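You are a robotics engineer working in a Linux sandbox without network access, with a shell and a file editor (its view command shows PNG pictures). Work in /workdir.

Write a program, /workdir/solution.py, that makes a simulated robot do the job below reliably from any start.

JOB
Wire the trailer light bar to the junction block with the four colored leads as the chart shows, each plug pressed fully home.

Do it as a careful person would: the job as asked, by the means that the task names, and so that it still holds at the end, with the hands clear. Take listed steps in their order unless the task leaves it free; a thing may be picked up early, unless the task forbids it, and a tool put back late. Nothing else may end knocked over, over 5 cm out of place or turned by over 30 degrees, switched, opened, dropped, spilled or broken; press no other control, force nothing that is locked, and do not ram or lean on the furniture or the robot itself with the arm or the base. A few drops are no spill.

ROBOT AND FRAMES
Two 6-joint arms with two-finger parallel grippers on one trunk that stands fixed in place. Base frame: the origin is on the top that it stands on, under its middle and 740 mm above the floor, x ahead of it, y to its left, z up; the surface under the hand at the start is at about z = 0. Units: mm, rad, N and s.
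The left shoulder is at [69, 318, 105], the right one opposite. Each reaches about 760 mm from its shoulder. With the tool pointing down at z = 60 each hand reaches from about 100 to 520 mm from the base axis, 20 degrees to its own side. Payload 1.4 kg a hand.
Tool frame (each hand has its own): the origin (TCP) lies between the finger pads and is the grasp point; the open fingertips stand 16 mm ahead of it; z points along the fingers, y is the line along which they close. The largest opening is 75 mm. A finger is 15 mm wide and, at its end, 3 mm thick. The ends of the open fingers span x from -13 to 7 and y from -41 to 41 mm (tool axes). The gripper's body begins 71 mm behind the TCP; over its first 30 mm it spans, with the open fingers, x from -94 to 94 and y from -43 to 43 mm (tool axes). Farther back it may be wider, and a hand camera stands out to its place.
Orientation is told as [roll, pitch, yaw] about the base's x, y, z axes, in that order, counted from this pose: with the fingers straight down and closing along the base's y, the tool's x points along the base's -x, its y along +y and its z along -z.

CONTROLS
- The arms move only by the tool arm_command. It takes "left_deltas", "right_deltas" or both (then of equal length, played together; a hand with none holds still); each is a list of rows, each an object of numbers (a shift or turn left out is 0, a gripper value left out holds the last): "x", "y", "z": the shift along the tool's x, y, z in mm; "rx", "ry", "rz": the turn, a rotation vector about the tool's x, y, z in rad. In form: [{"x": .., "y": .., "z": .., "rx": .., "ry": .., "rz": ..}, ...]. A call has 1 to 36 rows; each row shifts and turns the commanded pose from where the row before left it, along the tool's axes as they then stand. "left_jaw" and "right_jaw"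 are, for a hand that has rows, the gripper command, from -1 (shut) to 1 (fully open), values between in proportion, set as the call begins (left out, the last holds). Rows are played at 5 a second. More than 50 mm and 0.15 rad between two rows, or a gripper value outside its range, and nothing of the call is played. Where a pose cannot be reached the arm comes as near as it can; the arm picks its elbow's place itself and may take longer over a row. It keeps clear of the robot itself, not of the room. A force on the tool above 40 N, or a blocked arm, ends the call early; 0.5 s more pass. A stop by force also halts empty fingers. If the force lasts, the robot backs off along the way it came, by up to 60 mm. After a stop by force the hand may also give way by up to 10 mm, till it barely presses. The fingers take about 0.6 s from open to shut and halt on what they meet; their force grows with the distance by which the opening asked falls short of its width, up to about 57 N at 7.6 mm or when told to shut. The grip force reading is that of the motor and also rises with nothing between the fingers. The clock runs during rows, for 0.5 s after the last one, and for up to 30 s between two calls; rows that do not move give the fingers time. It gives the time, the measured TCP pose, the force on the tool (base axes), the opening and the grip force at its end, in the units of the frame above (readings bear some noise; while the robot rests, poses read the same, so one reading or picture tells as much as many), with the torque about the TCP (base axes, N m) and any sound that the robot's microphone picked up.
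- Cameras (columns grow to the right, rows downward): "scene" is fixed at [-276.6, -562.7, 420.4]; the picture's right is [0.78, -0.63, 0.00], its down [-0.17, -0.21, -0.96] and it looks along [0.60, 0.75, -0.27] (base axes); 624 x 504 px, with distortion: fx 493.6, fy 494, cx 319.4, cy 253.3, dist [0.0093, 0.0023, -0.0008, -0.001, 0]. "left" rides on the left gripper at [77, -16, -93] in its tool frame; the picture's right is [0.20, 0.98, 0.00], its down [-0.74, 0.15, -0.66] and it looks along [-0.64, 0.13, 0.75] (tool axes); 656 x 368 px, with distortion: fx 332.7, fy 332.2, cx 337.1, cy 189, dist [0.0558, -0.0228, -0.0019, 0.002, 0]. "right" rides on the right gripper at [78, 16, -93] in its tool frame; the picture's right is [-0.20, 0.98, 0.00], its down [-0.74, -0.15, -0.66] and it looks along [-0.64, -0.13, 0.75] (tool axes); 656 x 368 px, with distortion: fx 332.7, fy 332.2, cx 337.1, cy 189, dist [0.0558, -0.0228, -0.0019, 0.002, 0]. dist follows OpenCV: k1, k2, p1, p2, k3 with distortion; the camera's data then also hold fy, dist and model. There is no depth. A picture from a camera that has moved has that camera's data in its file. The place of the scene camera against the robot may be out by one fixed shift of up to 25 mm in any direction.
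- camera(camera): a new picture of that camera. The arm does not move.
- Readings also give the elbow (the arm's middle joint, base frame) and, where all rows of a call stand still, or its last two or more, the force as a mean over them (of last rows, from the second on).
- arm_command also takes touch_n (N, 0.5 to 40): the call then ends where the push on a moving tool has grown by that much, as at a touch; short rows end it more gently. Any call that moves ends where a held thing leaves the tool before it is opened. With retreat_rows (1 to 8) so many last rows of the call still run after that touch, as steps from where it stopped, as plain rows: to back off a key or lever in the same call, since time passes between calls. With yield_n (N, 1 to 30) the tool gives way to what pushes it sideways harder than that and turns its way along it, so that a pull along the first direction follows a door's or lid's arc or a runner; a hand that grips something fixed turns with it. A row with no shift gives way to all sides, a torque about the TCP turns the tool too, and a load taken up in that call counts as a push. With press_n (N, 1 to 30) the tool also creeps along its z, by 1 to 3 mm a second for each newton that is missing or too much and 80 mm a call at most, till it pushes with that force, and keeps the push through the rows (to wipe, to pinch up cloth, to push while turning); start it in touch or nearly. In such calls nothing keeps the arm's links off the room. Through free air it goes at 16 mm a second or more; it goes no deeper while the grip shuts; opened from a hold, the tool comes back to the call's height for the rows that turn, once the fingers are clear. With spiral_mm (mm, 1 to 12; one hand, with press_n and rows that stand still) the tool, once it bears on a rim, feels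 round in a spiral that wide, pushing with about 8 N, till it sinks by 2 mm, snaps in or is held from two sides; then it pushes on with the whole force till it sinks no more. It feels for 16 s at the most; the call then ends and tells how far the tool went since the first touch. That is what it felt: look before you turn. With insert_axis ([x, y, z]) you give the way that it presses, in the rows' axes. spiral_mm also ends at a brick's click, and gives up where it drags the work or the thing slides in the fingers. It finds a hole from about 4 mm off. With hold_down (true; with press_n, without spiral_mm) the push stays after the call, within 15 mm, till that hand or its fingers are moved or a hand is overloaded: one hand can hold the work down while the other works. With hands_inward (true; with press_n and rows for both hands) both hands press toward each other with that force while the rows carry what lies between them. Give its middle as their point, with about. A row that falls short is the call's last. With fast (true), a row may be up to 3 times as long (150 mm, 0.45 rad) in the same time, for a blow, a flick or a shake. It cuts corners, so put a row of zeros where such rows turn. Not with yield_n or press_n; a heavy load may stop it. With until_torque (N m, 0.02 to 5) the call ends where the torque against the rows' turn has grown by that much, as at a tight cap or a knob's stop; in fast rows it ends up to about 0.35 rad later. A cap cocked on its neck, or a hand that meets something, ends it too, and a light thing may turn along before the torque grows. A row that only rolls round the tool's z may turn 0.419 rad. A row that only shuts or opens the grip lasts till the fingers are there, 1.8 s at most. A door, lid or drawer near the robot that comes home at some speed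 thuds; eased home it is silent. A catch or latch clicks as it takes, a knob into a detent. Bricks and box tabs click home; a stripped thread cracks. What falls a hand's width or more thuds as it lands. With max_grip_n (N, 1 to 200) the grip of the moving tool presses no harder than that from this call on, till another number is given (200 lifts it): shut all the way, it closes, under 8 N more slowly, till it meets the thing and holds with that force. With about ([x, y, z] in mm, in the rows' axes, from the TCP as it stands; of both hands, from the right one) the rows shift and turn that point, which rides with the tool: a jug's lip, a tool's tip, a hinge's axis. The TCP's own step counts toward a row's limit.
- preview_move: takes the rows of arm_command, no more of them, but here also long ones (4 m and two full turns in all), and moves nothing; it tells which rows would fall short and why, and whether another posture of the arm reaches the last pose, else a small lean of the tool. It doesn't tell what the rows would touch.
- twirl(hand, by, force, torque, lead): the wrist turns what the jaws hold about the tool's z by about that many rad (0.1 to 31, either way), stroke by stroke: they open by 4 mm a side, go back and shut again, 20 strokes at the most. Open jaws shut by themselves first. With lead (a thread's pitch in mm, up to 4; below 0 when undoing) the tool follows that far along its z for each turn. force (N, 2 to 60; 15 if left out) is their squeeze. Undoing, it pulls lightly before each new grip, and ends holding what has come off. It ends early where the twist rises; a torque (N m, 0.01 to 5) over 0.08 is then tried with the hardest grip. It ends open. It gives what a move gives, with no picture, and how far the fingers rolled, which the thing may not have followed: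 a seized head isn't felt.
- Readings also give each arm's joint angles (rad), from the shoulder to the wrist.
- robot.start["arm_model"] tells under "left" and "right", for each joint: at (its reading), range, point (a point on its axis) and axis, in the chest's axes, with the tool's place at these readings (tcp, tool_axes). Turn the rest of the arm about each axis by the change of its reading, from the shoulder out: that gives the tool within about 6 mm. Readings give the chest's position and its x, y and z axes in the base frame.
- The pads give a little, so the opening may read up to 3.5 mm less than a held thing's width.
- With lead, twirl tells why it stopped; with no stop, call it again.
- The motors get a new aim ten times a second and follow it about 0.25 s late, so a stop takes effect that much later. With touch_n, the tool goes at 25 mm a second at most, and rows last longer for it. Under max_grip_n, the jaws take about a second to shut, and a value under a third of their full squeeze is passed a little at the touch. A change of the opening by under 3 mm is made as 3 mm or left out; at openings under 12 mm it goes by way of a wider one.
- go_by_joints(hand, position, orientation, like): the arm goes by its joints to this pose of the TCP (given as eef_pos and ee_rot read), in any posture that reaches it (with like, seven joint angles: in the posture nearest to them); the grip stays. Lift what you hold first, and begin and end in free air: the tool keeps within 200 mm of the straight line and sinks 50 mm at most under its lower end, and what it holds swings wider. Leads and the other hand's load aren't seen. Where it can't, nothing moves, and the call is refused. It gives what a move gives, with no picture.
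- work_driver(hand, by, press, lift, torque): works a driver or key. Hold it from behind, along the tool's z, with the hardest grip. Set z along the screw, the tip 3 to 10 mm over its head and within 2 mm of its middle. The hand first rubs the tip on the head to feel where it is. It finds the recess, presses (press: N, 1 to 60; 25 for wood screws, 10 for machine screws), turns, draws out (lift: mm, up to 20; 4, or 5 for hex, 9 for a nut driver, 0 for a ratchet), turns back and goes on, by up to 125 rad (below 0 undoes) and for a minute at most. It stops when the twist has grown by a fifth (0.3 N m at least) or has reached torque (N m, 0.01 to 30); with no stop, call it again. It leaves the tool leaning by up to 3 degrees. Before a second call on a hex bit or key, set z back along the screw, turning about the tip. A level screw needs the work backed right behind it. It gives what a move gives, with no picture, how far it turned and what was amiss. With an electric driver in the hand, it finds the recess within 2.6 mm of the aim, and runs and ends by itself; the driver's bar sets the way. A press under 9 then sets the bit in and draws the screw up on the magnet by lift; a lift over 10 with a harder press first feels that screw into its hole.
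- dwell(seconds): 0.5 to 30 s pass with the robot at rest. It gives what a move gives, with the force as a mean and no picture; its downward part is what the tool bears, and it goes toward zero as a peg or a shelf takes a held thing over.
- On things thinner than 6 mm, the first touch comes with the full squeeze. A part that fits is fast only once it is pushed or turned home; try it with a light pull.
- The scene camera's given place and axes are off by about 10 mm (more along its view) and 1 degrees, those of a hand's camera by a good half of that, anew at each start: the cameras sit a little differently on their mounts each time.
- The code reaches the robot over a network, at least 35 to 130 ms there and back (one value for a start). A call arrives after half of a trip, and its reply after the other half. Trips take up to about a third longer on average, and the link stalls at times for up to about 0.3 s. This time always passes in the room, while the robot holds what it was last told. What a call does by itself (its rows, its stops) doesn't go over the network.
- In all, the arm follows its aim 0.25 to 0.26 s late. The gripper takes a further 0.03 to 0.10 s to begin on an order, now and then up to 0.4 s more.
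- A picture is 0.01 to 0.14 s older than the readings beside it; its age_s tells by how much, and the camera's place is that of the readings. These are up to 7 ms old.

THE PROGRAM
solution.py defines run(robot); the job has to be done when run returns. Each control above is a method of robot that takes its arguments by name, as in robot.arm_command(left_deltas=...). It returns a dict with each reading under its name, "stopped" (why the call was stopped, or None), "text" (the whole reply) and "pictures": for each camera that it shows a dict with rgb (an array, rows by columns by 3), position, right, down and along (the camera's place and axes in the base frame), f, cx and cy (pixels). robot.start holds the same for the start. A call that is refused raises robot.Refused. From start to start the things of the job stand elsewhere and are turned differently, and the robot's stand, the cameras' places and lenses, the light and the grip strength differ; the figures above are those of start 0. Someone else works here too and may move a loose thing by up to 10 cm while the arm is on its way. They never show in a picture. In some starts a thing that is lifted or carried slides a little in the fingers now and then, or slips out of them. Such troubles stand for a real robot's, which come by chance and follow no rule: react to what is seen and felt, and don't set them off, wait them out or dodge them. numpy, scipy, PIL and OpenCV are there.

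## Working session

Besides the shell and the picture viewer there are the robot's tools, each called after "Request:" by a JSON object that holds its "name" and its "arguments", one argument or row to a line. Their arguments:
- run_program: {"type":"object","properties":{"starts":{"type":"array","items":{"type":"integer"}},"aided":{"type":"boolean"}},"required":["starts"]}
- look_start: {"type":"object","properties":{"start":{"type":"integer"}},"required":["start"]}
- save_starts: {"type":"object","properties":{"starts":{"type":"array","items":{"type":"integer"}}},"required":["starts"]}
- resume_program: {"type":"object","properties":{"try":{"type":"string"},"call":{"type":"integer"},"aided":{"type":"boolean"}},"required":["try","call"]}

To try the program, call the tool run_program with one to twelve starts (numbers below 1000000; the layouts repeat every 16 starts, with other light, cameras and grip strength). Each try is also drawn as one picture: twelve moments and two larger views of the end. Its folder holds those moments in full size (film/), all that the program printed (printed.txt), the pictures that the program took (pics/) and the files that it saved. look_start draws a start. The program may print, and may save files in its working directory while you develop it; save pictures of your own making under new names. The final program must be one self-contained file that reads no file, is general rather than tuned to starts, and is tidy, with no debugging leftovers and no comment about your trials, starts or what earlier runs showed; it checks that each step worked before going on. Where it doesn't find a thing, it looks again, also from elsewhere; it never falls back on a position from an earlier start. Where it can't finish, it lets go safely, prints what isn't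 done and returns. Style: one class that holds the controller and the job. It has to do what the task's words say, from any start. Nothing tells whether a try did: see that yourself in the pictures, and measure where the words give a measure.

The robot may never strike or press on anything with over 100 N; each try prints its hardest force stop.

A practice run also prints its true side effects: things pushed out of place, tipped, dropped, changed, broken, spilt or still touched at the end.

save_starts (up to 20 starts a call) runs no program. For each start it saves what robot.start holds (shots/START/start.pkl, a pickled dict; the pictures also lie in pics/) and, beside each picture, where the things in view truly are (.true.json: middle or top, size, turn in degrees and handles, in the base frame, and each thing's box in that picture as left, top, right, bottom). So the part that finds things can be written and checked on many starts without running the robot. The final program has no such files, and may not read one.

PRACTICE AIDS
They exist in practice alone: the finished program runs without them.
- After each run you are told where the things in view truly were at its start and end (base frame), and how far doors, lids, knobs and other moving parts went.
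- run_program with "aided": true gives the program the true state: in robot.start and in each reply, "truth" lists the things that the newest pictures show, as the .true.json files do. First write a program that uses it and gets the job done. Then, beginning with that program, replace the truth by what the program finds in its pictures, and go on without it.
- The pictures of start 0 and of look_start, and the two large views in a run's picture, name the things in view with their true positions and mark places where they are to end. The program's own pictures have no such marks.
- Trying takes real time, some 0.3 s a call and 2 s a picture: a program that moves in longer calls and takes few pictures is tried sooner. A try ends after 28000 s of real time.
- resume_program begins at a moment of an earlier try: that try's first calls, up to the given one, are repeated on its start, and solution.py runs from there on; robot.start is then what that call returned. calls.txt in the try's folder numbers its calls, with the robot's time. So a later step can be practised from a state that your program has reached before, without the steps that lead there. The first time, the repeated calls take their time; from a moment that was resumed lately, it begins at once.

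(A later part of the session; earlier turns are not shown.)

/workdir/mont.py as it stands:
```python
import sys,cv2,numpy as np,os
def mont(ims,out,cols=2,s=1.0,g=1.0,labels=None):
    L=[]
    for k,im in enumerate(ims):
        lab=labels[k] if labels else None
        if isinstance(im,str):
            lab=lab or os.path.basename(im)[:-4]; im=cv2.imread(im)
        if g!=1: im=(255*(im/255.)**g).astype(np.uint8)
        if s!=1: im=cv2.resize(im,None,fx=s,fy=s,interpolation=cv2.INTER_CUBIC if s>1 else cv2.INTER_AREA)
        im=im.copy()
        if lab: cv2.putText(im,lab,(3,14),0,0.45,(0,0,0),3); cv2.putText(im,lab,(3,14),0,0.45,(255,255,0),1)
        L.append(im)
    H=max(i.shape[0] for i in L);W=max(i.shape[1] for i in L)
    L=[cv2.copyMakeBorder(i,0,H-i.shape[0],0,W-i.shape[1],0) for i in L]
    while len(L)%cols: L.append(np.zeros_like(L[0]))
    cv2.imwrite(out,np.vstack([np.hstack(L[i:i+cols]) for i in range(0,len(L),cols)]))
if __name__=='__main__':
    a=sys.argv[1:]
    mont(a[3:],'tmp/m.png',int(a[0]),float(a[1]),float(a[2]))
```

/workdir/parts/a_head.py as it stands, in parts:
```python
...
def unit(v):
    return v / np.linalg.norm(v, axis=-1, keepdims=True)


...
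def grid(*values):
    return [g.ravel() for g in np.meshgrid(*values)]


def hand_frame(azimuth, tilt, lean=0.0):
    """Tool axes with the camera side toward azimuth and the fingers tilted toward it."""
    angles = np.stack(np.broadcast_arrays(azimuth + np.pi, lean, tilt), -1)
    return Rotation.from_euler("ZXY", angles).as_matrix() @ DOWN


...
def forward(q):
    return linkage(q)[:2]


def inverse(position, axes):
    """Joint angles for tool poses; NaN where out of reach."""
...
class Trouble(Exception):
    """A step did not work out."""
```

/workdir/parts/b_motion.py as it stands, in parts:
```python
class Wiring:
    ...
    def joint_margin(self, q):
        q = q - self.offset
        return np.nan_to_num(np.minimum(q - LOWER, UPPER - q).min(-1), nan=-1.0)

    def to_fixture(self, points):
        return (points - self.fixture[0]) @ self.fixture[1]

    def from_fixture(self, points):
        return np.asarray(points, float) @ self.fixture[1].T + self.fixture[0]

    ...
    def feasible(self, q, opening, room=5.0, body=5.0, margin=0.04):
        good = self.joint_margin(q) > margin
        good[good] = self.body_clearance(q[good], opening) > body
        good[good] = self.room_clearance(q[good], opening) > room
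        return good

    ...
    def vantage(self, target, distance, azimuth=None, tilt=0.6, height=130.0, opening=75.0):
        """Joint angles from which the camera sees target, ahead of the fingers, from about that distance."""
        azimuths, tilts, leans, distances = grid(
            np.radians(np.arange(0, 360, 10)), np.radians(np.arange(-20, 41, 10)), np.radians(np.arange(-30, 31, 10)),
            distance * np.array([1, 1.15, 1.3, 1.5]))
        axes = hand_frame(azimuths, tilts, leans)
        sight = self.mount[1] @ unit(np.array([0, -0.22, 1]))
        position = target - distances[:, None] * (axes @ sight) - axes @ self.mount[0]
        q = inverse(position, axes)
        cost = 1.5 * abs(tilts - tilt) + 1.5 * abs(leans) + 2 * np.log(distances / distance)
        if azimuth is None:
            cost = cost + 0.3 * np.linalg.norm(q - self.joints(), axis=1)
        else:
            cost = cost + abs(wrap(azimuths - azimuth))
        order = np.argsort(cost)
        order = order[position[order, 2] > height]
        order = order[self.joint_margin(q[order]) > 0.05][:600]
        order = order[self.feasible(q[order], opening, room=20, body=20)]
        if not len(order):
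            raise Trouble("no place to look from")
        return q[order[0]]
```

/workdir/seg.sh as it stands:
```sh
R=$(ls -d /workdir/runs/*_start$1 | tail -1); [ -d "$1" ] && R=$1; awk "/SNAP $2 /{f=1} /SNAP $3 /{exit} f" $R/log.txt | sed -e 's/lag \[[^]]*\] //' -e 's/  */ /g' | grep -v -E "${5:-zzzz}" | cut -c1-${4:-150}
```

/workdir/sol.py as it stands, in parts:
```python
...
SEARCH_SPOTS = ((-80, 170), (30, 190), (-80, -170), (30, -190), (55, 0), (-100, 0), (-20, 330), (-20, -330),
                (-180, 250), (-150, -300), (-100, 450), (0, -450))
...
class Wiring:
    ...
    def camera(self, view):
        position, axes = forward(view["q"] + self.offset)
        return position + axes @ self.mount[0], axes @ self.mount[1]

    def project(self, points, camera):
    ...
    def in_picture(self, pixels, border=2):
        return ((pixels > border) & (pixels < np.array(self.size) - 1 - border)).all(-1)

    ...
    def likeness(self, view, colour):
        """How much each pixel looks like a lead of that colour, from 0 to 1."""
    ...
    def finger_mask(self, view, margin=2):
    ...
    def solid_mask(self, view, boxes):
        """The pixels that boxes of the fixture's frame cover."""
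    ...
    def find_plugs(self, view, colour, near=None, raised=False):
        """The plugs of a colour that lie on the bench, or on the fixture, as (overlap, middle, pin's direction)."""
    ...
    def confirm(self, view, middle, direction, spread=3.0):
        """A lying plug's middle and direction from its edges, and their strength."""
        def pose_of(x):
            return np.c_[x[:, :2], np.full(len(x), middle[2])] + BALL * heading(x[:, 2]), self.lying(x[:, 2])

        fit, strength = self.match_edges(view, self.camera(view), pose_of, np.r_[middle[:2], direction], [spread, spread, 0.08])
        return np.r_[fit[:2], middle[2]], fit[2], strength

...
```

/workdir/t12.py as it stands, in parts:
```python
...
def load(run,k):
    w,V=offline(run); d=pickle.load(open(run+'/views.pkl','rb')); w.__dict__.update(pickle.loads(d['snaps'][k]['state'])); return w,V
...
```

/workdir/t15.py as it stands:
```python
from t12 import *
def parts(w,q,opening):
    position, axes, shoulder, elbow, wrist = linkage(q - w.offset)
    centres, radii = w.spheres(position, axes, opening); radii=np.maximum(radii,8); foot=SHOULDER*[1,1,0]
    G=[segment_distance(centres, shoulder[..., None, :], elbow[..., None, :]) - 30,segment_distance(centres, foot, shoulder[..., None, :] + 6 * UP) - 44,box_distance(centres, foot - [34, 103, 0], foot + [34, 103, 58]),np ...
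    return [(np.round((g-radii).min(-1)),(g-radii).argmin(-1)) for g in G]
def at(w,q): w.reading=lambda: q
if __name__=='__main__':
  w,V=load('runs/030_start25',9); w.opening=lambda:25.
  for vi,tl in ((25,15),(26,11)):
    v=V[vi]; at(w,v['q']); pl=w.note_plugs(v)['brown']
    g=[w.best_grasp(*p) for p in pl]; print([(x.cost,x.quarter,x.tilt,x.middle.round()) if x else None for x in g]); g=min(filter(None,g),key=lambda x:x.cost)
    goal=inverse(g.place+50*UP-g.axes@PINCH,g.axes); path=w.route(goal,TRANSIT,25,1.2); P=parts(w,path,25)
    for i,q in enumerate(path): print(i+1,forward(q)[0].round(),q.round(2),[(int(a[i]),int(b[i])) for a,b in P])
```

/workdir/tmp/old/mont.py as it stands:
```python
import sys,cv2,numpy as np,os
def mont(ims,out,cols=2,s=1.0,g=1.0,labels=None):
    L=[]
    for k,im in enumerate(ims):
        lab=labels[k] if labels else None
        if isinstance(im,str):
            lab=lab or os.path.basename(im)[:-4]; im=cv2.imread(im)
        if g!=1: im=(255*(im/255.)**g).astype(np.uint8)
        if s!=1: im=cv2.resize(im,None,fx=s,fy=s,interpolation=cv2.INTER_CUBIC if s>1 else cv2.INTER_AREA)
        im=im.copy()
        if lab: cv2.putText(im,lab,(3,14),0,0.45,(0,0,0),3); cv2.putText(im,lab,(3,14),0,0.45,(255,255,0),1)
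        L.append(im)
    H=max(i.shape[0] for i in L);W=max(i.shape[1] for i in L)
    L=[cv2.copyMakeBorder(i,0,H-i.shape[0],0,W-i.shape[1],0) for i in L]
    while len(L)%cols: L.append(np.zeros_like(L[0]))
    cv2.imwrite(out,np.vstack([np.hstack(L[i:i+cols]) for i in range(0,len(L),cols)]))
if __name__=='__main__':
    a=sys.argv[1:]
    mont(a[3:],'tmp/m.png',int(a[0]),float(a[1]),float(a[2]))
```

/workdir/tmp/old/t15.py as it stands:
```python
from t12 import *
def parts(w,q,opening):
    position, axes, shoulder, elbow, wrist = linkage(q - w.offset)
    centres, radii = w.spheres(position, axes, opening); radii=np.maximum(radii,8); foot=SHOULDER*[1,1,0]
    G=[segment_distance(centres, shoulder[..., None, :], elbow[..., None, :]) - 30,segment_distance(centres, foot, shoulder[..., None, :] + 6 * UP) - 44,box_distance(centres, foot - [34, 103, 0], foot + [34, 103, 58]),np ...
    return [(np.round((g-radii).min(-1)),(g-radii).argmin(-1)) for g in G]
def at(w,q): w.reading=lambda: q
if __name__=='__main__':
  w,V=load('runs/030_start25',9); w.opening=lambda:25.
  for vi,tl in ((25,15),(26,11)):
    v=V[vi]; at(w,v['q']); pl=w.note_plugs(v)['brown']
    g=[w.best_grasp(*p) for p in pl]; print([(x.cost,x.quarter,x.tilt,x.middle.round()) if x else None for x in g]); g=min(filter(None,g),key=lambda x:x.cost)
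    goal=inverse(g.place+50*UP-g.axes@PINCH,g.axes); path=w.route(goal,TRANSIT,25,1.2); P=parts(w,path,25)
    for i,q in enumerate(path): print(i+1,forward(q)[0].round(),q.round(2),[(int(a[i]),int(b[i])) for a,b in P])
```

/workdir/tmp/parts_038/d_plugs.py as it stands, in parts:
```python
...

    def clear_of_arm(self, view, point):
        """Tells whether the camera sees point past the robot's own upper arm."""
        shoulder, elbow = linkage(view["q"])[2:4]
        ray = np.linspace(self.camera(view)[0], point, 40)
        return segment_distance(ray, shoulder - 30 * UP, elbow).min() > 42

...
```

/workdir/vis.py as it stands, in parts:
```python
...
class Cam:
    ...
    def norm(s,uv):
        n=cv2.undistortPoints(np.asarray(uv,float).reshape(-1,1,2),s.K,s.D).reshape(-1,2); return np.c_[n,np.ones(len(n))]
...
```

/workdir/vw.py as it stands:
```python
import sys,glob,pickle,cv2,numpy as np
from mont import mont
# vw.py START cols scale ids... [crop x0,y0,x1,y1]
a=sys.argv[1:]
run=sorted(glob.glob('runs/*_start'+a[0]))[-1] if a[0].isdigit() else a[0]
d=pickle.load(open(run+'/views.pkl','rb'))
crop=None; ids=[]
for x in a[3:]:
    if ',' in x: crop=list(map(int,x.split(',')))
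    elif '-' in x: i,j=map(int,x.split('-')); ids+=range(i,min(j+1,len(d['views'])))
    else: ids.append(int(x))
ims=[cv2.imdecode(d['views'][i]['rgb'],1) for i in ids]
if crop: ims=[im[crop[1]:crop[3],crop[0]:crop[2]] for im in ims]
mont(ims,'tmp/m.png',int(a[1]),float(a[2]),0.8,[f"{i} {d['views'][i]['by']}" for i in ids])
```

```bash
cd /workdir && python - <<'E'
from t15 import *
for run in ('runs/030_start25','runs/030_start26','runs/030_start24'):
  w,V=load(run,9); print(w.fixture[0])
  for u,v in SEARCH_SPOTS:
    t=w.from_fixture([u,v,0])
    try:
        q=w.vantage(t,290,height=150); p,R=forward(q); print((u,v),t.round(),p.round(),np.linalg.norm(p+R@w.mount[0]-t).round(),R[:,2].round(2))
    except Trouble: print((u,v),t.round(),'fail')
E
```

```text
[252.932 220.89    2.859]
(-80, 170) [173. 391.   3.] fail
(30, 190) [283. 411.   3.] [267. 381. 173.] 290.0 [ 0.    0.5  -0.87]
(-80, -170) [173.  51.   3.] [206.  58. 173.] 290.0 [-0.38 -0.32 -0.87]
(30, -190) [283.  31.   3.] [326.  74. 165.] 290.0 [-0.32 -0.56 -0.77]
(55, 0) [308. 221.   3.] [324. 251. 173.] 290.0 [ 0.   -0.5  -0.87]
(-100, 0) [153. 221.   3.] fail
(-20, 330) [233. 551.   3.] [240. 518. 173.] 290.0 [-0.32  0.38 -0.87]
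(-20, -330) [ 233. -109.    3.] [283. -74. 165.] 290.0 [-0.41 -0.49 -0.77]
(-180, 250) [ 73. 471.   3.] [ 63. 483. 176.] 290.0 [ 0.26  0.22 -0.94]
(-150, -300) [103. -79.   3.] [162. -63. 165.] 290.0 [-0.56 -0.32 -0.77]
(-100, 450) [153. 671.   3.] [197. 628. 165.] 290.0 [-0.56  0.32 -0.77]
(0, -450) [ 253. -229.    3.] [ 197. -203.  165.] 290.0 [ 0.63 -0.11 -0.77]
[258.707 220.403   0.61 ]
(-80, 170) [178. 390.   1.] fail
(30, 190) [288. 411.   1.] [277. 379. 181.] 290.0 [ 0.    0.5  -0.87]
(-80, -170) [180.  50.   1.] [208.  67. 181.] 290.0 [-0.32 -0.38 -0.87]
(30, -190) [290.  31.   1.] [315.  53. 181.] 290.0 [-0.25 -0.43 -0.87]
(55, 0) [314. 221.   1.] [314. 284. 173.] 290.0 [ 0.11 -0.63 -0.77]
(-100, 0) [159. 220.   1.] fail
(-20, 330) [237. 550.   1.] [259. 491. 173.] 290.0 [-0.32  0.56 -0.77]
(-20, -330) [ 241. -110.    1.] [289. -69. 173.] 290.0 [-0.41 -0.49 -0.77]
(-180, 250) [ 77. 469.   1.] [114. 461. 180.] 290.0 [ 0.1   0.22 -0.97]
(-150, -300) [110. -80.   1.] [170. -59. 173.] 290.0 [-0.56 -0.32 -0.77]
(-100, 450) [156. 670.   1.] [197. 621. 173.] 290.0 [-0.49  0.41 -0.77]
(0, -450) [ 261. -230.    1.] [ 302. -181.  173.] 290.0 [-0.32 -0.56 -0.77]
[267.07  269.411   2.698]
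(-80, 170) [187. 439.   3.] [186. 457. 176.] 290.0 [ 0.34  0.   -0.94]
(30, 190) [297. 459.   3.] [285. 426. 173.] 290.0 [-0.09  0.49 -0.87]
(-80, -170) [187.  99.   3.] [224. 149. 165.] 290.0 [-0.22 -0.6  -0.77]
(30, -190) [297.  79.   3.] [262.  79. 173.] 290.0 [ 0.43  0.25 -0.87]
(55, 0) [322. 269.   3.] [291. 252. 173.] 290.0 [ 0.25  0.43 -0.87]
(-100, 0) [167. 269.   3.] fail
(-20, 330) [247. 599.   3.] [253. 564. 173.] 290.0 [-0.32  0.38 -0.87]
(-20, -330) [247. -61.   3.] [214. -48. 173.] 290.0 [ 0.49  0.09 -0.87]
(-180, 250) [ 87. 519.   3.] [ 87. 484. 173.] 290.0 [-0.25  0.43 -0.87]
(-150, -300) [117. -31.   3.] [153. -31. 173.] 290.0 [-0.43 -0.25 -0.87]
(-100, 450) [167. 719.   3.] [179. 686. 173.] 290.0 [-0.38  0.32 -0.87]
(0, -450) [ 267. -181.    3.] [ 240. -158.  173.] 290.0 [ 0.49 -0.09 -0.87]
```

```bash
cd /workdir && python - <<'E'
s=open('parts/b_motion.py').read()
old=s[s.index("        order = order[self.joint_margin(q[order]) > 0.05][:600]"):]
new='''        order = order[self.joint_margin(q[order]) > 0.05]
        for batch in np.array_split(order, len(order) // 600 + 1):
            for k in batch[self.feasible(q[batch], opening, room=20, body=15)]:
                if self.clear_of_arm({"q": q[k] - self.offset}, target, 20):
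                    return q[k]
        raise Trouble("no place to look from")
'''
s=s.replace(old,new)
open('parts/b_motion.py','w').write(s)
s=open('parts/d_plugs.py').read()
s=s.replace('def clear_of_arm(self, view, point):','def clear_of_arm(self, view, point, margin=0):').replace('elbow).min() > 42','elbow).min() > 42 + margin')
open('parts/d_plugs.py','w').write(s)
E
sh build.sh; python - <<'E'
from t15 import *
import time
for run in ('runs/030_start25','runs/030_start24'):
  w,V=load(run,9); print(w.fixture[0])
  for t in [w.from_fixture([u,v,0]) for u,v in SEARCH_SPOTS[:6]]+[np.array(p,float) for p in ((110,350,0),(120,300,0),(120,250,0),(60,430,0),(100,100,0),(100,0,0),(40,170,0))]:
    try:
        t0=time.time(); q=w.vantage(t,290,height=150); p,R=forward(q); print(t.round(),p.round(),np.linalg.norm(p+R@w.mount[0]-t).round(),R[:,2].round(2),'sight',unit(t-p-R@w.mount[0]).round(2),round(time.time()-t0,2))
    except Trouble: print(t.round(),'fail')
E
python t17.py
```

```text
[252.932 220.89    2.859]
[173. 391.   3.] fail
[283. 411.   3.] [267. 381. 173.] 290.0 [ 0.    0.5  -0.87] sight [ 0.1   0.03 -0.99] 0.04
[173.  51.   3.] [206.  58. 173.] 290.0 [-0.38 -0.32 -0.87] sight [-0.09  0.06 -0.99] 0.04
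[283.  31.   3.] [326.  74. 165.] 290.0 [-0.32 -0.56 -0.77] sight [-0.19 -0.13 -0.97] 0.03
[308. 221.   3.] [324. 251. 173.] 290.0 [ 0.   -0.5  -0.87] sight [-0.1  -0.03 -0.99] 0.04
[153. 221.   3.] fail
[110. 350.   0.] fail
[120. 300.   0.] fail
[120. 250.   0.] fail
[ 60. 430.   0.] fail
[100. 100.   0.] [133. 107. 170.] 290.0 [-0.38 -0.32 -0.87] sight [-0.09  0.06 -0.99] 0.02
[100.   0.   0.] [134.  -5. 170.] 290.0 [-0.47 -0.17 -0.87] sight [-0.07  0.08 -0.99] 0.02
[ 40. 170.   0.] fail
[267.07  269.411   2.698]
[187. 439.   3.] [186. 457. 176.] 290.0 [ 0.34  0.   -0.94] sight [-0.14 -0.1  -0.99] 0.02
[297. 459.   3.] [285. 426. 173.] 290.0 [-0.09  0.49 -0.87] sight [ 0.09  0.05 -0.99] 0.04
[187.  99.   3.] [224. 149. 165.] 290.0 [-0.22 -0.6  -0.77] sight [-0.17 -0.16 -0.97] 0.03
[297.  79.   3.] [262.  79. 173.] 290.0 [ 0.43  0.25 -0.87] sight [ 0.08 -0.07 -0.99] 0.05
[322. 269.   3.] [291. 252. 173.] 290.0 [ 0.25  0.43 -0.87] sight [ 0.11 -0.02 -0.99] 0.04
[167. 269.   3.] fail
[110. 350.   0.] fail
[120. 300.   0.] fail
[120. 250.   0.] fail
[ 60. 430.   0.] fail
[100. 100.   0.] [133. 112. 170.] 290.0 [-0.32 -0.38 -0.87] sight [-0.1   0.04 -0.99] 0.02
[100.   0.   0.] [161.  15. 162.] 290.0 [-0.56 -0.32 -0.77] sight [-0.23 -0.02 -0.97] 0.03
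[ 40. 170.   0.] failTraceback (most recent call last):
  File "/workdir/t17.py", line 13, in <module>
    H=[w.vantage(w.from_fixture([u,v,0]),290,height=150) for u,v in SEARCH_SPOTS[:8]]
       ~~~~~~~~~^^^^^^^^^^^^^^^^^^^^^^^^^^^^^^^^^^^^^^^^
  File "/workdir/sol.py", line 484, in vantage
    raise Trouble("no place to look from")
sol.Trouble: no place to look from
```

```bash
cd /workdir && python - <<'E'
s=open('parts/b_motion.py').read()
s=s.replace('''        azimuths, tilts, leans, distances = grid(
            np.radians(np.arange(0, 360, 10)), np.radians(np.arange(-20, 41, 10)), np.radians(np.arange(-30, 31, 10)),
            distance * np.array([1, 1.15, 1.3, 1.5]))
        axes = hand_frame(azimuths, tilts, leans)
        sight = self.mount[1] @ unit(np.array([0, -0.22, 1]))
        position = target - distances[:, None] * (axes @ sight) - axes @ self.mount[0]
        q = inverse(position, axes)
        cost = 1.5 * abs(tilts - tilt) + 1.5 * abs(leans) + 2 * np.log(distances / distance)
''','''        azimuths, tilts, leans, distances, sides = grid(
            np.radians(np.arange(0, 360, 10)), np.radians(np.arange(-20, 41, 10)), np.radians(np.arange(-30, 31, 10)),
            distance * np.array([1, 1.15, 1.3, 1.5]), [0, -0.3, 0.3, -0.6, 0.6])
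        axes = hand_frame(azimuths, tilts, leans)
        sights = unit(np.outer(sides, [1, 0, 0]) + [0, -0.22, 1]) @ self.mount[1].T
        position = target - np.einsum("nij,nj->ni", axes, self.mount[0] + distances[:, None] * sights)
        q = inverse(position, axes)
        cost = 1.5 * abs(tilts - tilt) + 1.5 * abs(leans) + 2 * np.log(distances / distance) + 10 * abs(sides)
''')
open('parts/b_motion.py','w').write(s)
E
sh build.sh; python - <<'E'
from t15 import *
import time
for run in ('runs/030_start25',):
  w,V=load(run,9); print(w.fixture[0])
  for t in [w.from_fixture([u,v,0]) for u,v in SEARCH_SPOTS[:6]]+[np.array(p,float) for p in ((110,350,0),(120,300,0),(120,250,0),(60,430,0),(100,100,0),(100,0,0),(40,170,0))]:
    try:
        t0=time.time(); q=w.vantage(t,290,height=150); p,R=forward(q); print(t.round(),p.round(),np.linalg.norm(p+R@w.mount[0]-t).round(),R[:,2].round(2),'sight',unit(t-p-R@w.mount[0]).round(2),w.project(t,(p+R@w.mount[0],R@w.mount[1])).round(),round(time.time()-t0,2))
    except Trouble: print(t.round(),'fail')
E
python t17.py
```

```text
[252.932 220.89    2.859]
[173. 391.   3.] [238. 375. 170.] 290.0 [ 0.    0.5  -0.87] sight [-0.18 -0.02 -0.98] [237. 115.] 0.11
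[283. 411.   3.] [267. 381. 173.] 290.0 [ 0.    0.5  -0.87] sight [ 0.1   0.03 -0.99] [337. 116.] 0.11
[173.  51.   3.] [206.  58. 173.] 290.0 [-0.38 -0.32 -0.87] sight [-0.09  0.06 -0.99] [337. 116.] 0.1
[283.  31.   3.] [326.  74. 165.] 290.0 [-0.32 -0.56 -0.77] sight [-0.19 -0.13 -0.97] [337. 116.] 0.09
[308. 221.   3.] [324. 251. 173.] 290.0 [ 0.   -0.5  -0.87] sight [-0.1  -0.03 -0.99] [337. 116.] 0.09
[153. 221.   3.] [254. 247. 153.] 290.0 [-0.09 -0.49 -0.87] sight [-0.38 -0.01 -0.92] [438. 115.] 0.08
[110. 350.   0.] [212. 347. 152.] 290.0 [ 0.  0. -1.] sight [-0.48  0.24 -0.84] [438. 115.] 0.09
[120. 300.   0.] [293. 363. 158.] 334.0 [ 0.06 -0.34 -0.94] sight [-0.58 -0.07 -0.81] [541. 114.] 0.09
[120. 250.   0.] [186. 181. 156.] 290.0 [-0.11 -0.13 -0.98] sight [-0.13  0.42 -0.9 ] [438. 115.] 0.11
[ 60. 430.   0.] [-13. 504. 150.] 290.0 [ 0.47  0.17 -0.87] sight [ 0.2  -0.32 -0.92] [438. 115.] 0.1
[100. 100.   0.] [133. 107. 170.] 290.0 [-0.38 -0.32 -0.87] sight [-0.09  0.06 -0.99] [337. 116.] 0.1
[100.   0.   0.] [134.  -5. 170.] 290.0 [-0.47 -0.17 -0.87] sight [-0.07  0.08 -0.99] [337. 116.] 0.11
[ 40. 170.   0.] [ 99.  84. 150.] 290.0 [-0.49 -0.09 -0.87] sight [-0.14  0.35 -0.92] [438. 115.] 0.1
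80 body [ 2.  4.  5.  6.  6.  7.  8.  8. 10. 10. 10. 11.] room [10. 15. 20. 22. 26. 27. 27. 30. 31. 31. 32. 32.] t [0.01 0.01 0.7  1.48] step 59.34765716122037
80 body [4. 4. 5. 5. 5. 7. 7. 7. 7. 7. 7. 8.] room [15. 15. 16. 22. 30. 31. 31. 34. 36. 36. 36. 37.] t [0.01 0.01 0.9  1.69] step 56.9642342372611
```

```bash
cd /workdir && python sm.py runs/030_start28 | tail -32
```

```text
#20 white GROUND: v53 pick(-134,-132 108d a61) piv OK
#23 white 1: v59 pick(-52,-106 174d a90) q3 laid[-120 -100 9] 160
#25 white 1: v62 pick(-92,-103 168d a61) piv!0 [stop:left] !slipped out
#28 white 1: v68 pick(82,271 257d a79) q3 !was missed
#29 white 1: v72 pick(81,268 112d a116) q1 !was missed
#30 white 1: v76 pick(82,268 111d a116) q1 !was missed
#31 white 1: v84 pick(-49,-135 306d a90) sq13>14.5 [stop:left] !slipped out on the way
#33 white 1: v92 pick(-36,-128 313d a90) [stop:left] !slipped out
#35 white 1: v105 pick(100,106,33 74d a61) q2 !the hand did not get down to the white plug
#36 :
RESULT 7 0  t 969.5
#37 white 1: v109 pick(82,270 102d a116) q1 !was missed
#38 white 1: v113 pick(82,267 110d a116) q1 !was missed
#39 white 1: v117 pick(81,268 112d a116) q1 !was missed
#40 white 1: v120 pick(82,272 256d a116) q3 !was missed
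#41 white 1: v133 pick(97,147,33 84d a61) !is not where it was
#42 white 1: v135 pick(82,272 109d a116) q1 !was missed
#43 white 1: v148 pick(97,184,33 274d a79) q2 !was missed
#44 white 1: v151 pick(82,274 109d a116) q1 !was missed
#45 :
RESULT 7 7 2:b54/0 3:y54/1 4:g54/1 GROUND:w55/1 LEFT:y54/1 RIGHT:g54/1 TAIL:b55/3 t 1270.9
#46 white 1: v158 pick(82,275 254d a90) !is not where it was
#47 white 1: v170 pick(98,30,33 89d a61) !slipped out
#48 white 1: v183 pick(101,198,59 170d a79) !was missed
#49 white 1: v196 pick(97,148,33 85d a61) !was missed
#50 white 1: v209 pick(94,193,59 280d a90) !was missed
#51 white 1: v222 pick(97,204,59 273d a90) !is not where it was
#52 white 1: v234 pick(105,355,33 188d a90) !no clear way for the arm
#53 white 1: v245 pick(96,150,33 78d a90) q2 !was missed
#54 :
RESULT 7 7 2:b54/0 3:y54/1 4:g54/1 GROUND:w55/1 LEFT:y54/1 RIGHT:g54/1 TAIL:b55/3 t 1683.3
real time 2544 calls 600 band [ 3.063 10.195 10.71  10.433  7.633  3.598]
```

```bash
cd /workdir && sh seg.sh runs/030_start28 23 28 170 "LOOK|travel<view_of" | head -60; python vw.py runs/030_start28 3 0.75 59 61 62 64 65 66
```

```text
SNAP 23 call 320 connect ['white', '1']
PICK white [ -52. -106. 7.] 174 cost 4.06 angle 90 lean 0
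 . 23 travel<approach t 578.3 p [206.4 159.3 72.9] F [-0.5, 0.6, 1.1] o 40.0 0.1 
 find 60 white [(0.85, [-55, -106, 8], 176)] truth [([157, -49, 55], 2), ([-54, -103, 7], 89)]
 . 1 travel<approach t 580.8 p [202.3 160.5 43.5] F [0.7, -1.4, 0.9] o 40.0 0.0 
 find 61 white [(0.84, [-55, -107, 7], 165)] truth [([157, -49, 55], 2), ([-54, -103, 7], 89)]
GRASP q 3 cost 4.0 tilt 0.0 lean 0.0 off [0. 0. 3.]
 . 2 pick<pick t 582.4 p [201.2 160. 36.5] F [1.2, 0.1, 0.0] o 40.0 0.0 
 . 3 pick<pick t 583.6 p [201.6 159.9 27.7] F [0.2, -1.3, 6.2] o 39.8 0.1 
 . 1 grip<pick t 587.9 p [202.4 161.6 28.6] F [-1.2, 0.1, 7.1] o 28.9 10.9 
 . 4 pick<pick t 589.3 p [222.9 155. 57.6] F [-2.6, 1.1, -1.3] o 27.4 12.8 
SNAP 24 call 331 lay_down ['white']
 . 3 travel<carry t 590.6 p [189.6 151.9 80.7] F [2.3, -1.9, 1.1] o 27.4 12.4 
 . 3 travel<carry t 591.8 p [175.2 153.3 48.4] F [0.5, 0.8, 0.5] o 27.4 12.6 
 . 5 lay_down<lay_down t 593.6 p [143.5 163.3 29.6] F [2.6, 0.4, 3.6] o 27.4 12.3 
 . 1 unload<let_go t 594.3 p [145.2 164.4 29.8] F [-1.3, -0.2, -0.2] o 27.4 12.5 
 . 1 grip<let_go t 595.5 p [145.9 164.1 30.1] F [-0.9, -0.5, 0.4] o 39.4 0.0 
LAID white [-120. -100. 9.] 160
SNAP 25 call 336 connect ['white', '1']
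PICK white [ -92. -103. 7.] 168 cost 0.7 angle 61 lean 9
 . 20 travel<approach t 610.6 p [172.8 160. 71.7] F [-0.1, -1.1, 1.4] o 24.4 0.1 
 find 63 white [(0.83, [-92, -100, 8], 167)] truth [([157, -49, 55], 1), ([-92, -100, 8], 90)]
 . 2 travel<approach t 613.3 p [173.2 163. 41.9] F [-0.2, -0.2, 1.5] o 24.2 0.1 
 find 64 white [] truth [([157, -49, 55], 1), ([-92, -100, 8], 90)]
 confirm 64 [163. 167. 9.] [162. 166. 9.] 0.46
GRASP q 0 cost 0.8 tilt 0.5 lean -0.0 off [ 4.9 -1. 0.7]
 . 1 pick<pick t 615.9 p [170.7 163. 35.1] F [-0.1, -0.2, 1.9] o 24.2 0.1 
 . 3 pick<pick t 617.0 p [170.8 161.8 20.4] F [0.1, 1.2, 5.0] o 24.2 0.0 
 . 1 grip<close_on t 619.6 p [169.8 160.8 20.3] F [0.5, -0.1, 4.6] o 13.4 15.1 
 . 4 pick<pick t 621.0 p [196.4 158.1 54.1] F [-2.7, 0.8, -0.7] o 13.4 15.1 
 HOLD 65 [22.5 -0. 25.1] 60 edge 0.58 c [ 4. -0. 14.4] tilt 88 truth [ 2.5 -0. 14.6] 91
SNAP 26 call 348 stand_up ['white']
 PIVOT [-34. -93. 0.] slant 46
 . 5 travel<carry t 622.8 p [208.2 152.7 79.5] F [1.4, -2.0, 0.2] o 13.4 15.2 
 . 4 travel<carry t 624.1 p [218.5 144. 79.8] F [1.5, -1.5, 0.2] o 13.4 15.5 
 . 4 travel<carry t 625.5 p [221.1 140.5 43.4] F [-0.1, -0.5, 1.8] o 13.4 15.1 
 . 1 stand_up<stand_up t 627.3 p [222.1 148.5 38.8] F [2.0, -1.4, 0.8] o 13.8 5.2 
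 . 18 stand_up<stand_up t 632.0 p [221.2 159.4 36.6] F [-0.2, -2.2, 4.1] o 13.4 3.0 
 . 1 grip<stand_up t 633.4 p [221.2 159.1 36.1] F [-0.4, -3.5, 5.5] o 11.9 53.9 
 . 1 unload<stand_up t 634.1 p [221.9 158.7 36.3] F [-1.3, 0.2, -0.7] o 11.9 53.9 
 . 4 stand_up<stand_up t 635.5 p [221.5 138.9 72.6] F [-0.2, 0.5, -1.8] o 11.9 53.4 
 HOLD 66 [ 3.1 0. 34.2] 37 edge 0.41 c [-9.8 0. 17. ] tilt 37 truth [-9.6 0.5 19.1] 49
 GAP 0 False
SNAP 27 call 357 stand_up ['white']
 PIVOT [-34. -93. 0.] slant 37
 . 4 travel<carry t 637.2 p [222.3 153.8 48.2] F [-0.5, -0.1, 1.7] o 11.9 54.0 
 . 1 stand_up<stand_up t 639.1 p [220.6 160.7 43.1] F [0.7, -0.8, 0.4] o 13.3 5.6 
 . 18 stand_up<stand_up t 643.7 p [222.9 161.1 38.3] F [-0.5, -0.3, -0.1] o 0.0 41.9 ['stopped in row 18 (left hand): the held thing left the tool; the commanded pose is 
 . 1 grip<stand_up t 645.1 p [222.9 161.1 38.3] F [-0.1, 0.0, 0.5] o 0.0 41.4 
 . 1 unload<stand_up t 645.9 p [222.9 161.1 38.3] F [-0.6, 0.2, -0.2] o 0.0 41.1 
 . 4 stand_up<stand_up t 647.2 p [221.7 143. 73.7] F [-1.3, -0.7, -1.1] o 0.0 42.1 
TROUBLE the white plug slipped out
 . 1 unload<let_go t 648.0 p [221.3 143.6 74.4] F [0.1, -0.8, -0.2] o 0.0 41.6 
 . 1 grip<let_go t 649.4 p [221. 143.9 74.4] F [-0.7, 0.5, -1.1] o 25.0 0.0 ls: cannot access '/workdir/runs/*_startruns/030_start28': No such file or directory
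```

View /workdir/tmp/m.png

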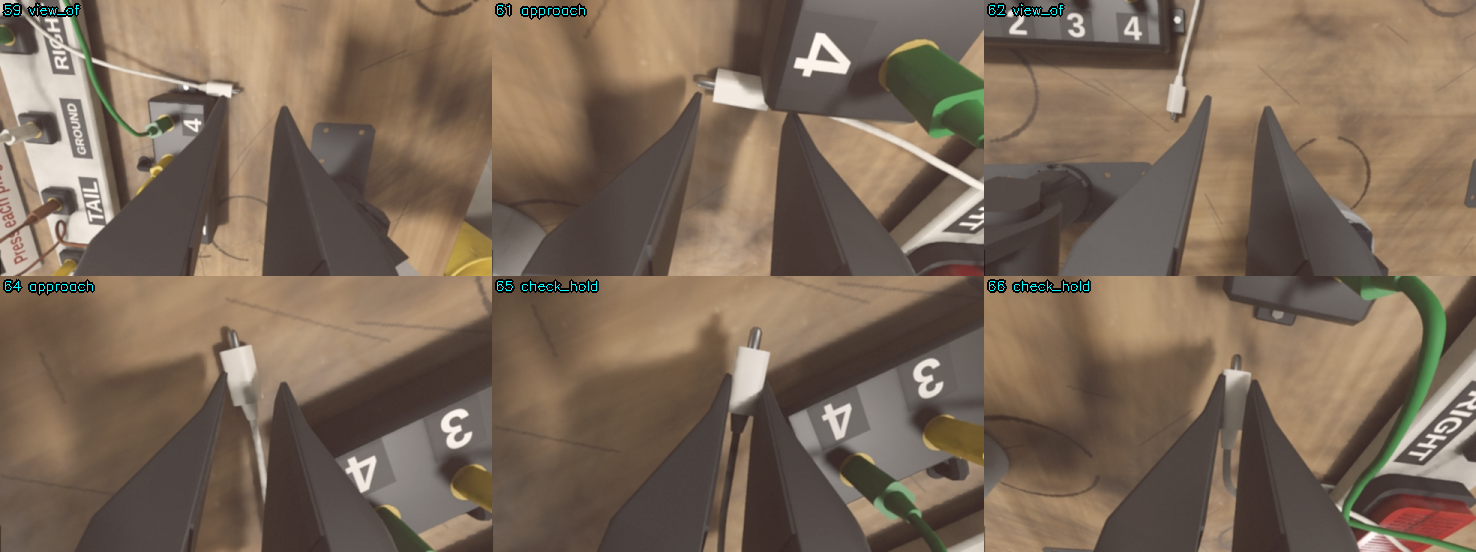

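```bash
cd /workdir && cat > t18.py <<'E'
from t15 import *
w,V=load('runs/030_start28',35)
for v in V[94:106]+V[106:110]:
    T=[w.to_fixture(np.array(t['centre'])+w.fixture[0]-[259.5,270,0]).round() for t in v['truth'] if 'plug' in t['name'] and 'white' in t['name'] and t['centre'][2]<45]
    print(V.index(v) if 0 else '',v['by'],T,[t.get('tilt') for t in v['truth'] if 'plug' in t['name'] and 'white' in t['name'] and t['centre'][2]<45],[(round(o,2),w.to_fixture(c).round()) for o,c,d in w.find_plugs(v,'white')],[(round(o,2),w.to_fixture(c).round(),round(w.confirm(v,c,d)[2],2)) for o,c,d in w.find_plugs(v,'white',raised=True)])
E
python t18.py; python vw.py runs/030_start28 3 0.75 95 96 97 68 70 107
```

```text
 approach [array([ -36., -129.,    7.])] [90] [(np.float64(0.86), array([ -37., -130.,    8.]))] [(np.float64(0.71), array([-34., -77.,  47.]), np.float32(0.26))]
 check_hold [array([ -14., -148.,   42.])] [90] [(np.float64(0.84), array([ -12., -146.,    7.]))] [(np.float64(0.71), array([ 107., -103.,   32.]), np.float32(0.3)), (np.float64(0.71), array([ 97., -66.,  33.]), np.float32(0.4)), (np.float64(0.7), array([118., -98.,  32.]), np.float32(0.34))]
 view_of [array([ -42., -115.,    8.])] [90] [] []
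 view_of [array([ -42., -115.,    8.])] [90] [] [(np.float64(0.81), array([ 98., 191.,  33.]), np.float32(0.55)), (np.float64(0.8), array([100., 106.,  33.]), np.float32(0.45)), (np.float64(0.71), array([ 98., 152.,  33.]), np.float32(0.5)), (np.float64(0.71), array([97., 23., 33.]), np.float32(0.58))]
 view_of [array([ -42., -115.,    8.])] [90] [] [(np.float64(0.79), array([104.,  28.,  32.]), np.float32(0.46)), (np.float64(0.75), array([106.,   0.,  32.]), np.float32(0.48)), (np.float64(0.71), array([ 126., -122.,   32.]), np.float32(0.51))]
 view_of [array([ -42., -115.,    8.])] [90] [] [(np.float64(0.79), array([ 163., -180.,   33.]), np.float32(0.5)), (np.float64(0.79), array([174.,  -4.,  32.]), np.float32(0.29)), (np.float64(0.78), array([180., -70.,  32.]), np.float32(0.31)), (np.float64(0.77), array([162.,   9.,  32.]), np.float32(0.34)), (np.float64(0.76), array([ 178., -121.,   32.]), np.float32(0.31)), (np.float64(0.74), array([181.,  31.,  32.]), np.float32(0.32))]
 view_of [array([ -42., -115.,    8.])] [90] [] [(np.float64(0.85), array([174.,  88.,  33.]), np.float32(0.45)), (np.float64(0.78), array([148., 186.,  32.]), np.float32(0.36)), (np.float64(0.75), array([ 97., -57.,  33.]), np.float32(0.39)), (np.float64(0.74), array([180., 140.,  32.]), np.float32(0.47)), (np.float64(0.69), array([100., 178.,  33.]), np.float32(0.5))]
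 view_of [array([ -42., -115.,    8.])] [90] [] [(np.float64(0.76), array([ 94., 122.,  33.]), np.float32(0.5)), (np.float64(0.75), array([ 94., 196.,  32.]), np.float32(0.51)), (np.float64(0.72), array([115., 163.,  33.]), np.float32(0.66))]
 view_of [array([ -42., -115.,    8.])] [90] [] []
 view_of [array([ -42., -115.,    8.])] [90] [] []
 view_of [array([ -42., -115.,    8.])] [90] [] []
 view_of [array([ -42., -115.,    8.])] [90] [] []
 approach [array([ -42., -115.,    8.])] [90] [] [(np.float64(0.86), array([99., 18., 34.]), np.float32(0.47)), (np.float64(0.79), array([180.,  75.,  33.]), np.float32(0.41)), (np.float64(0.73), array([152.,  91.,  33.]), np.float32(0.35)), (np.float64(0.72), array([167., 131.,  33.]), np.float32(0.42)), (np.float64(0.7), array([127., 150.,  33.]), np.float32(0.46)), (np.float64(0.67), array([100., 153.,  33.]), np.float32(0.51))]
 approach [array([ -42., -115.,    8.])] [90] [] [(np.float64(0.77), array([154.,  23.,  34.]), np.float32(0.24)), (np.float64(0.77), array([126., 182.,  32.]), np.float32(0.34)), (np.float64(0.76), array([150.,   5.,  34.]), np.float32(0.13)), (np.float64(0.75), array([120.,   8.,  34.]), np.float32(0.23)), (np.float64(0.7), array([ 99., 176.,  32.]), np.float32(0.44)), (np.float64(0.68), array([121., 104.,  32.]), np.float32(0.29))]
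 view_of [array([ -42., -115.,    8.])] [90] [] []
 view_of [array([ -42., -115.,    8.])] [90] [(np.float64(0.77), array([ 85., 270.,  16.]))] [(np.float64(0.81), array([ 97., 191.,  33.]), np.float32(0.53)), (np.float64(0.75), array([ 98., 105.,  33.]), np.float32(0.42)), (np.float64(0.75), array([99., 42., 33.]), np.float32(0.5)), (np.float64(0.68), array([ 98., 151.,  33.]), np.float32(0.44))]
```

View /workdir/tmp/m.png

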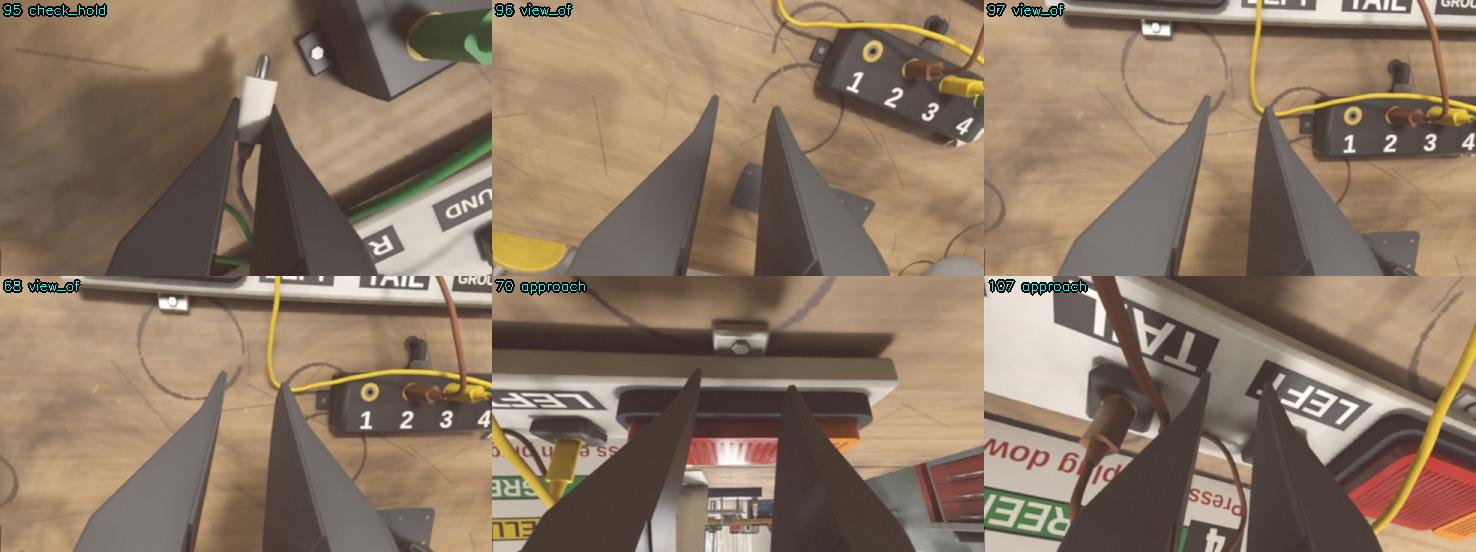

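```bash
cd /workdir && cat > t18.py <<'E'
from t15 import *
w,V=load('runs/030_start28',35); ims=[]
for i in (98,99,100,102,103,104,108):
    v=V[i]; c=w.from_fixture([-42,-115,8]); p=w.project(c,w.camera(v)); print(i,p.round(),np.linalg.norm(c-w.camera(v)[0]).round(),unit(c-w.camera(v)[0]).round(2))
    if not w.in_picture(p): continue
    seated = [(u - 10, u + 10, v_ - 10, v_ + 10, SOCKET_Z + 40) for u, v_ in map(SOCKETS.get, w.seated)]
    m=w.finger_mask(v)|w.solid_mask(v,SOLIDS[SOLIDS[:, 4] > 20] + [-1, 1, -1, 1, 1])|w.solid_mask(v,seated); like=w.likeness(v,'white'); im=v['rgb'].copy(); im[...,2]+=80*m
    crop=lambda a: cv2.getRectSubPix(a.astype(np.float32),(110,110),(float(p[0]),float(p[1])))
    ims+=[np.clip(crop(im),0,255).astype(np.uint8)[...,::-1].copy(),cv2.cvtColor((255*crop(like)).astype(np.uint8),cv2.COLOR_GRAY2BGR)]
mont(ims,'tmp/m.png',6,2,0.8,['']*len(ims))
E
python t18.py
```

```text
98 [280. 171.] 274.0 [ 0.04 -0.01 -1.  ]
99 [386. 227.] 289.0 [-0.32  0.04 -0.95]
100 [503. 144.] 332.0 [-0.32 -0.43 -0.84]
102 [406. 353.] 327.0 [-0.22  0.51 -0.83]
103 [710. 248.] 503.0 [ 0.31 -0.77 -0.56]
104 [343. 368.] 322.0 [ 0.14  0.49 -0.86]
108 [635. 185.] 425.0 [ 0.   -0.76 -0.65]
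```

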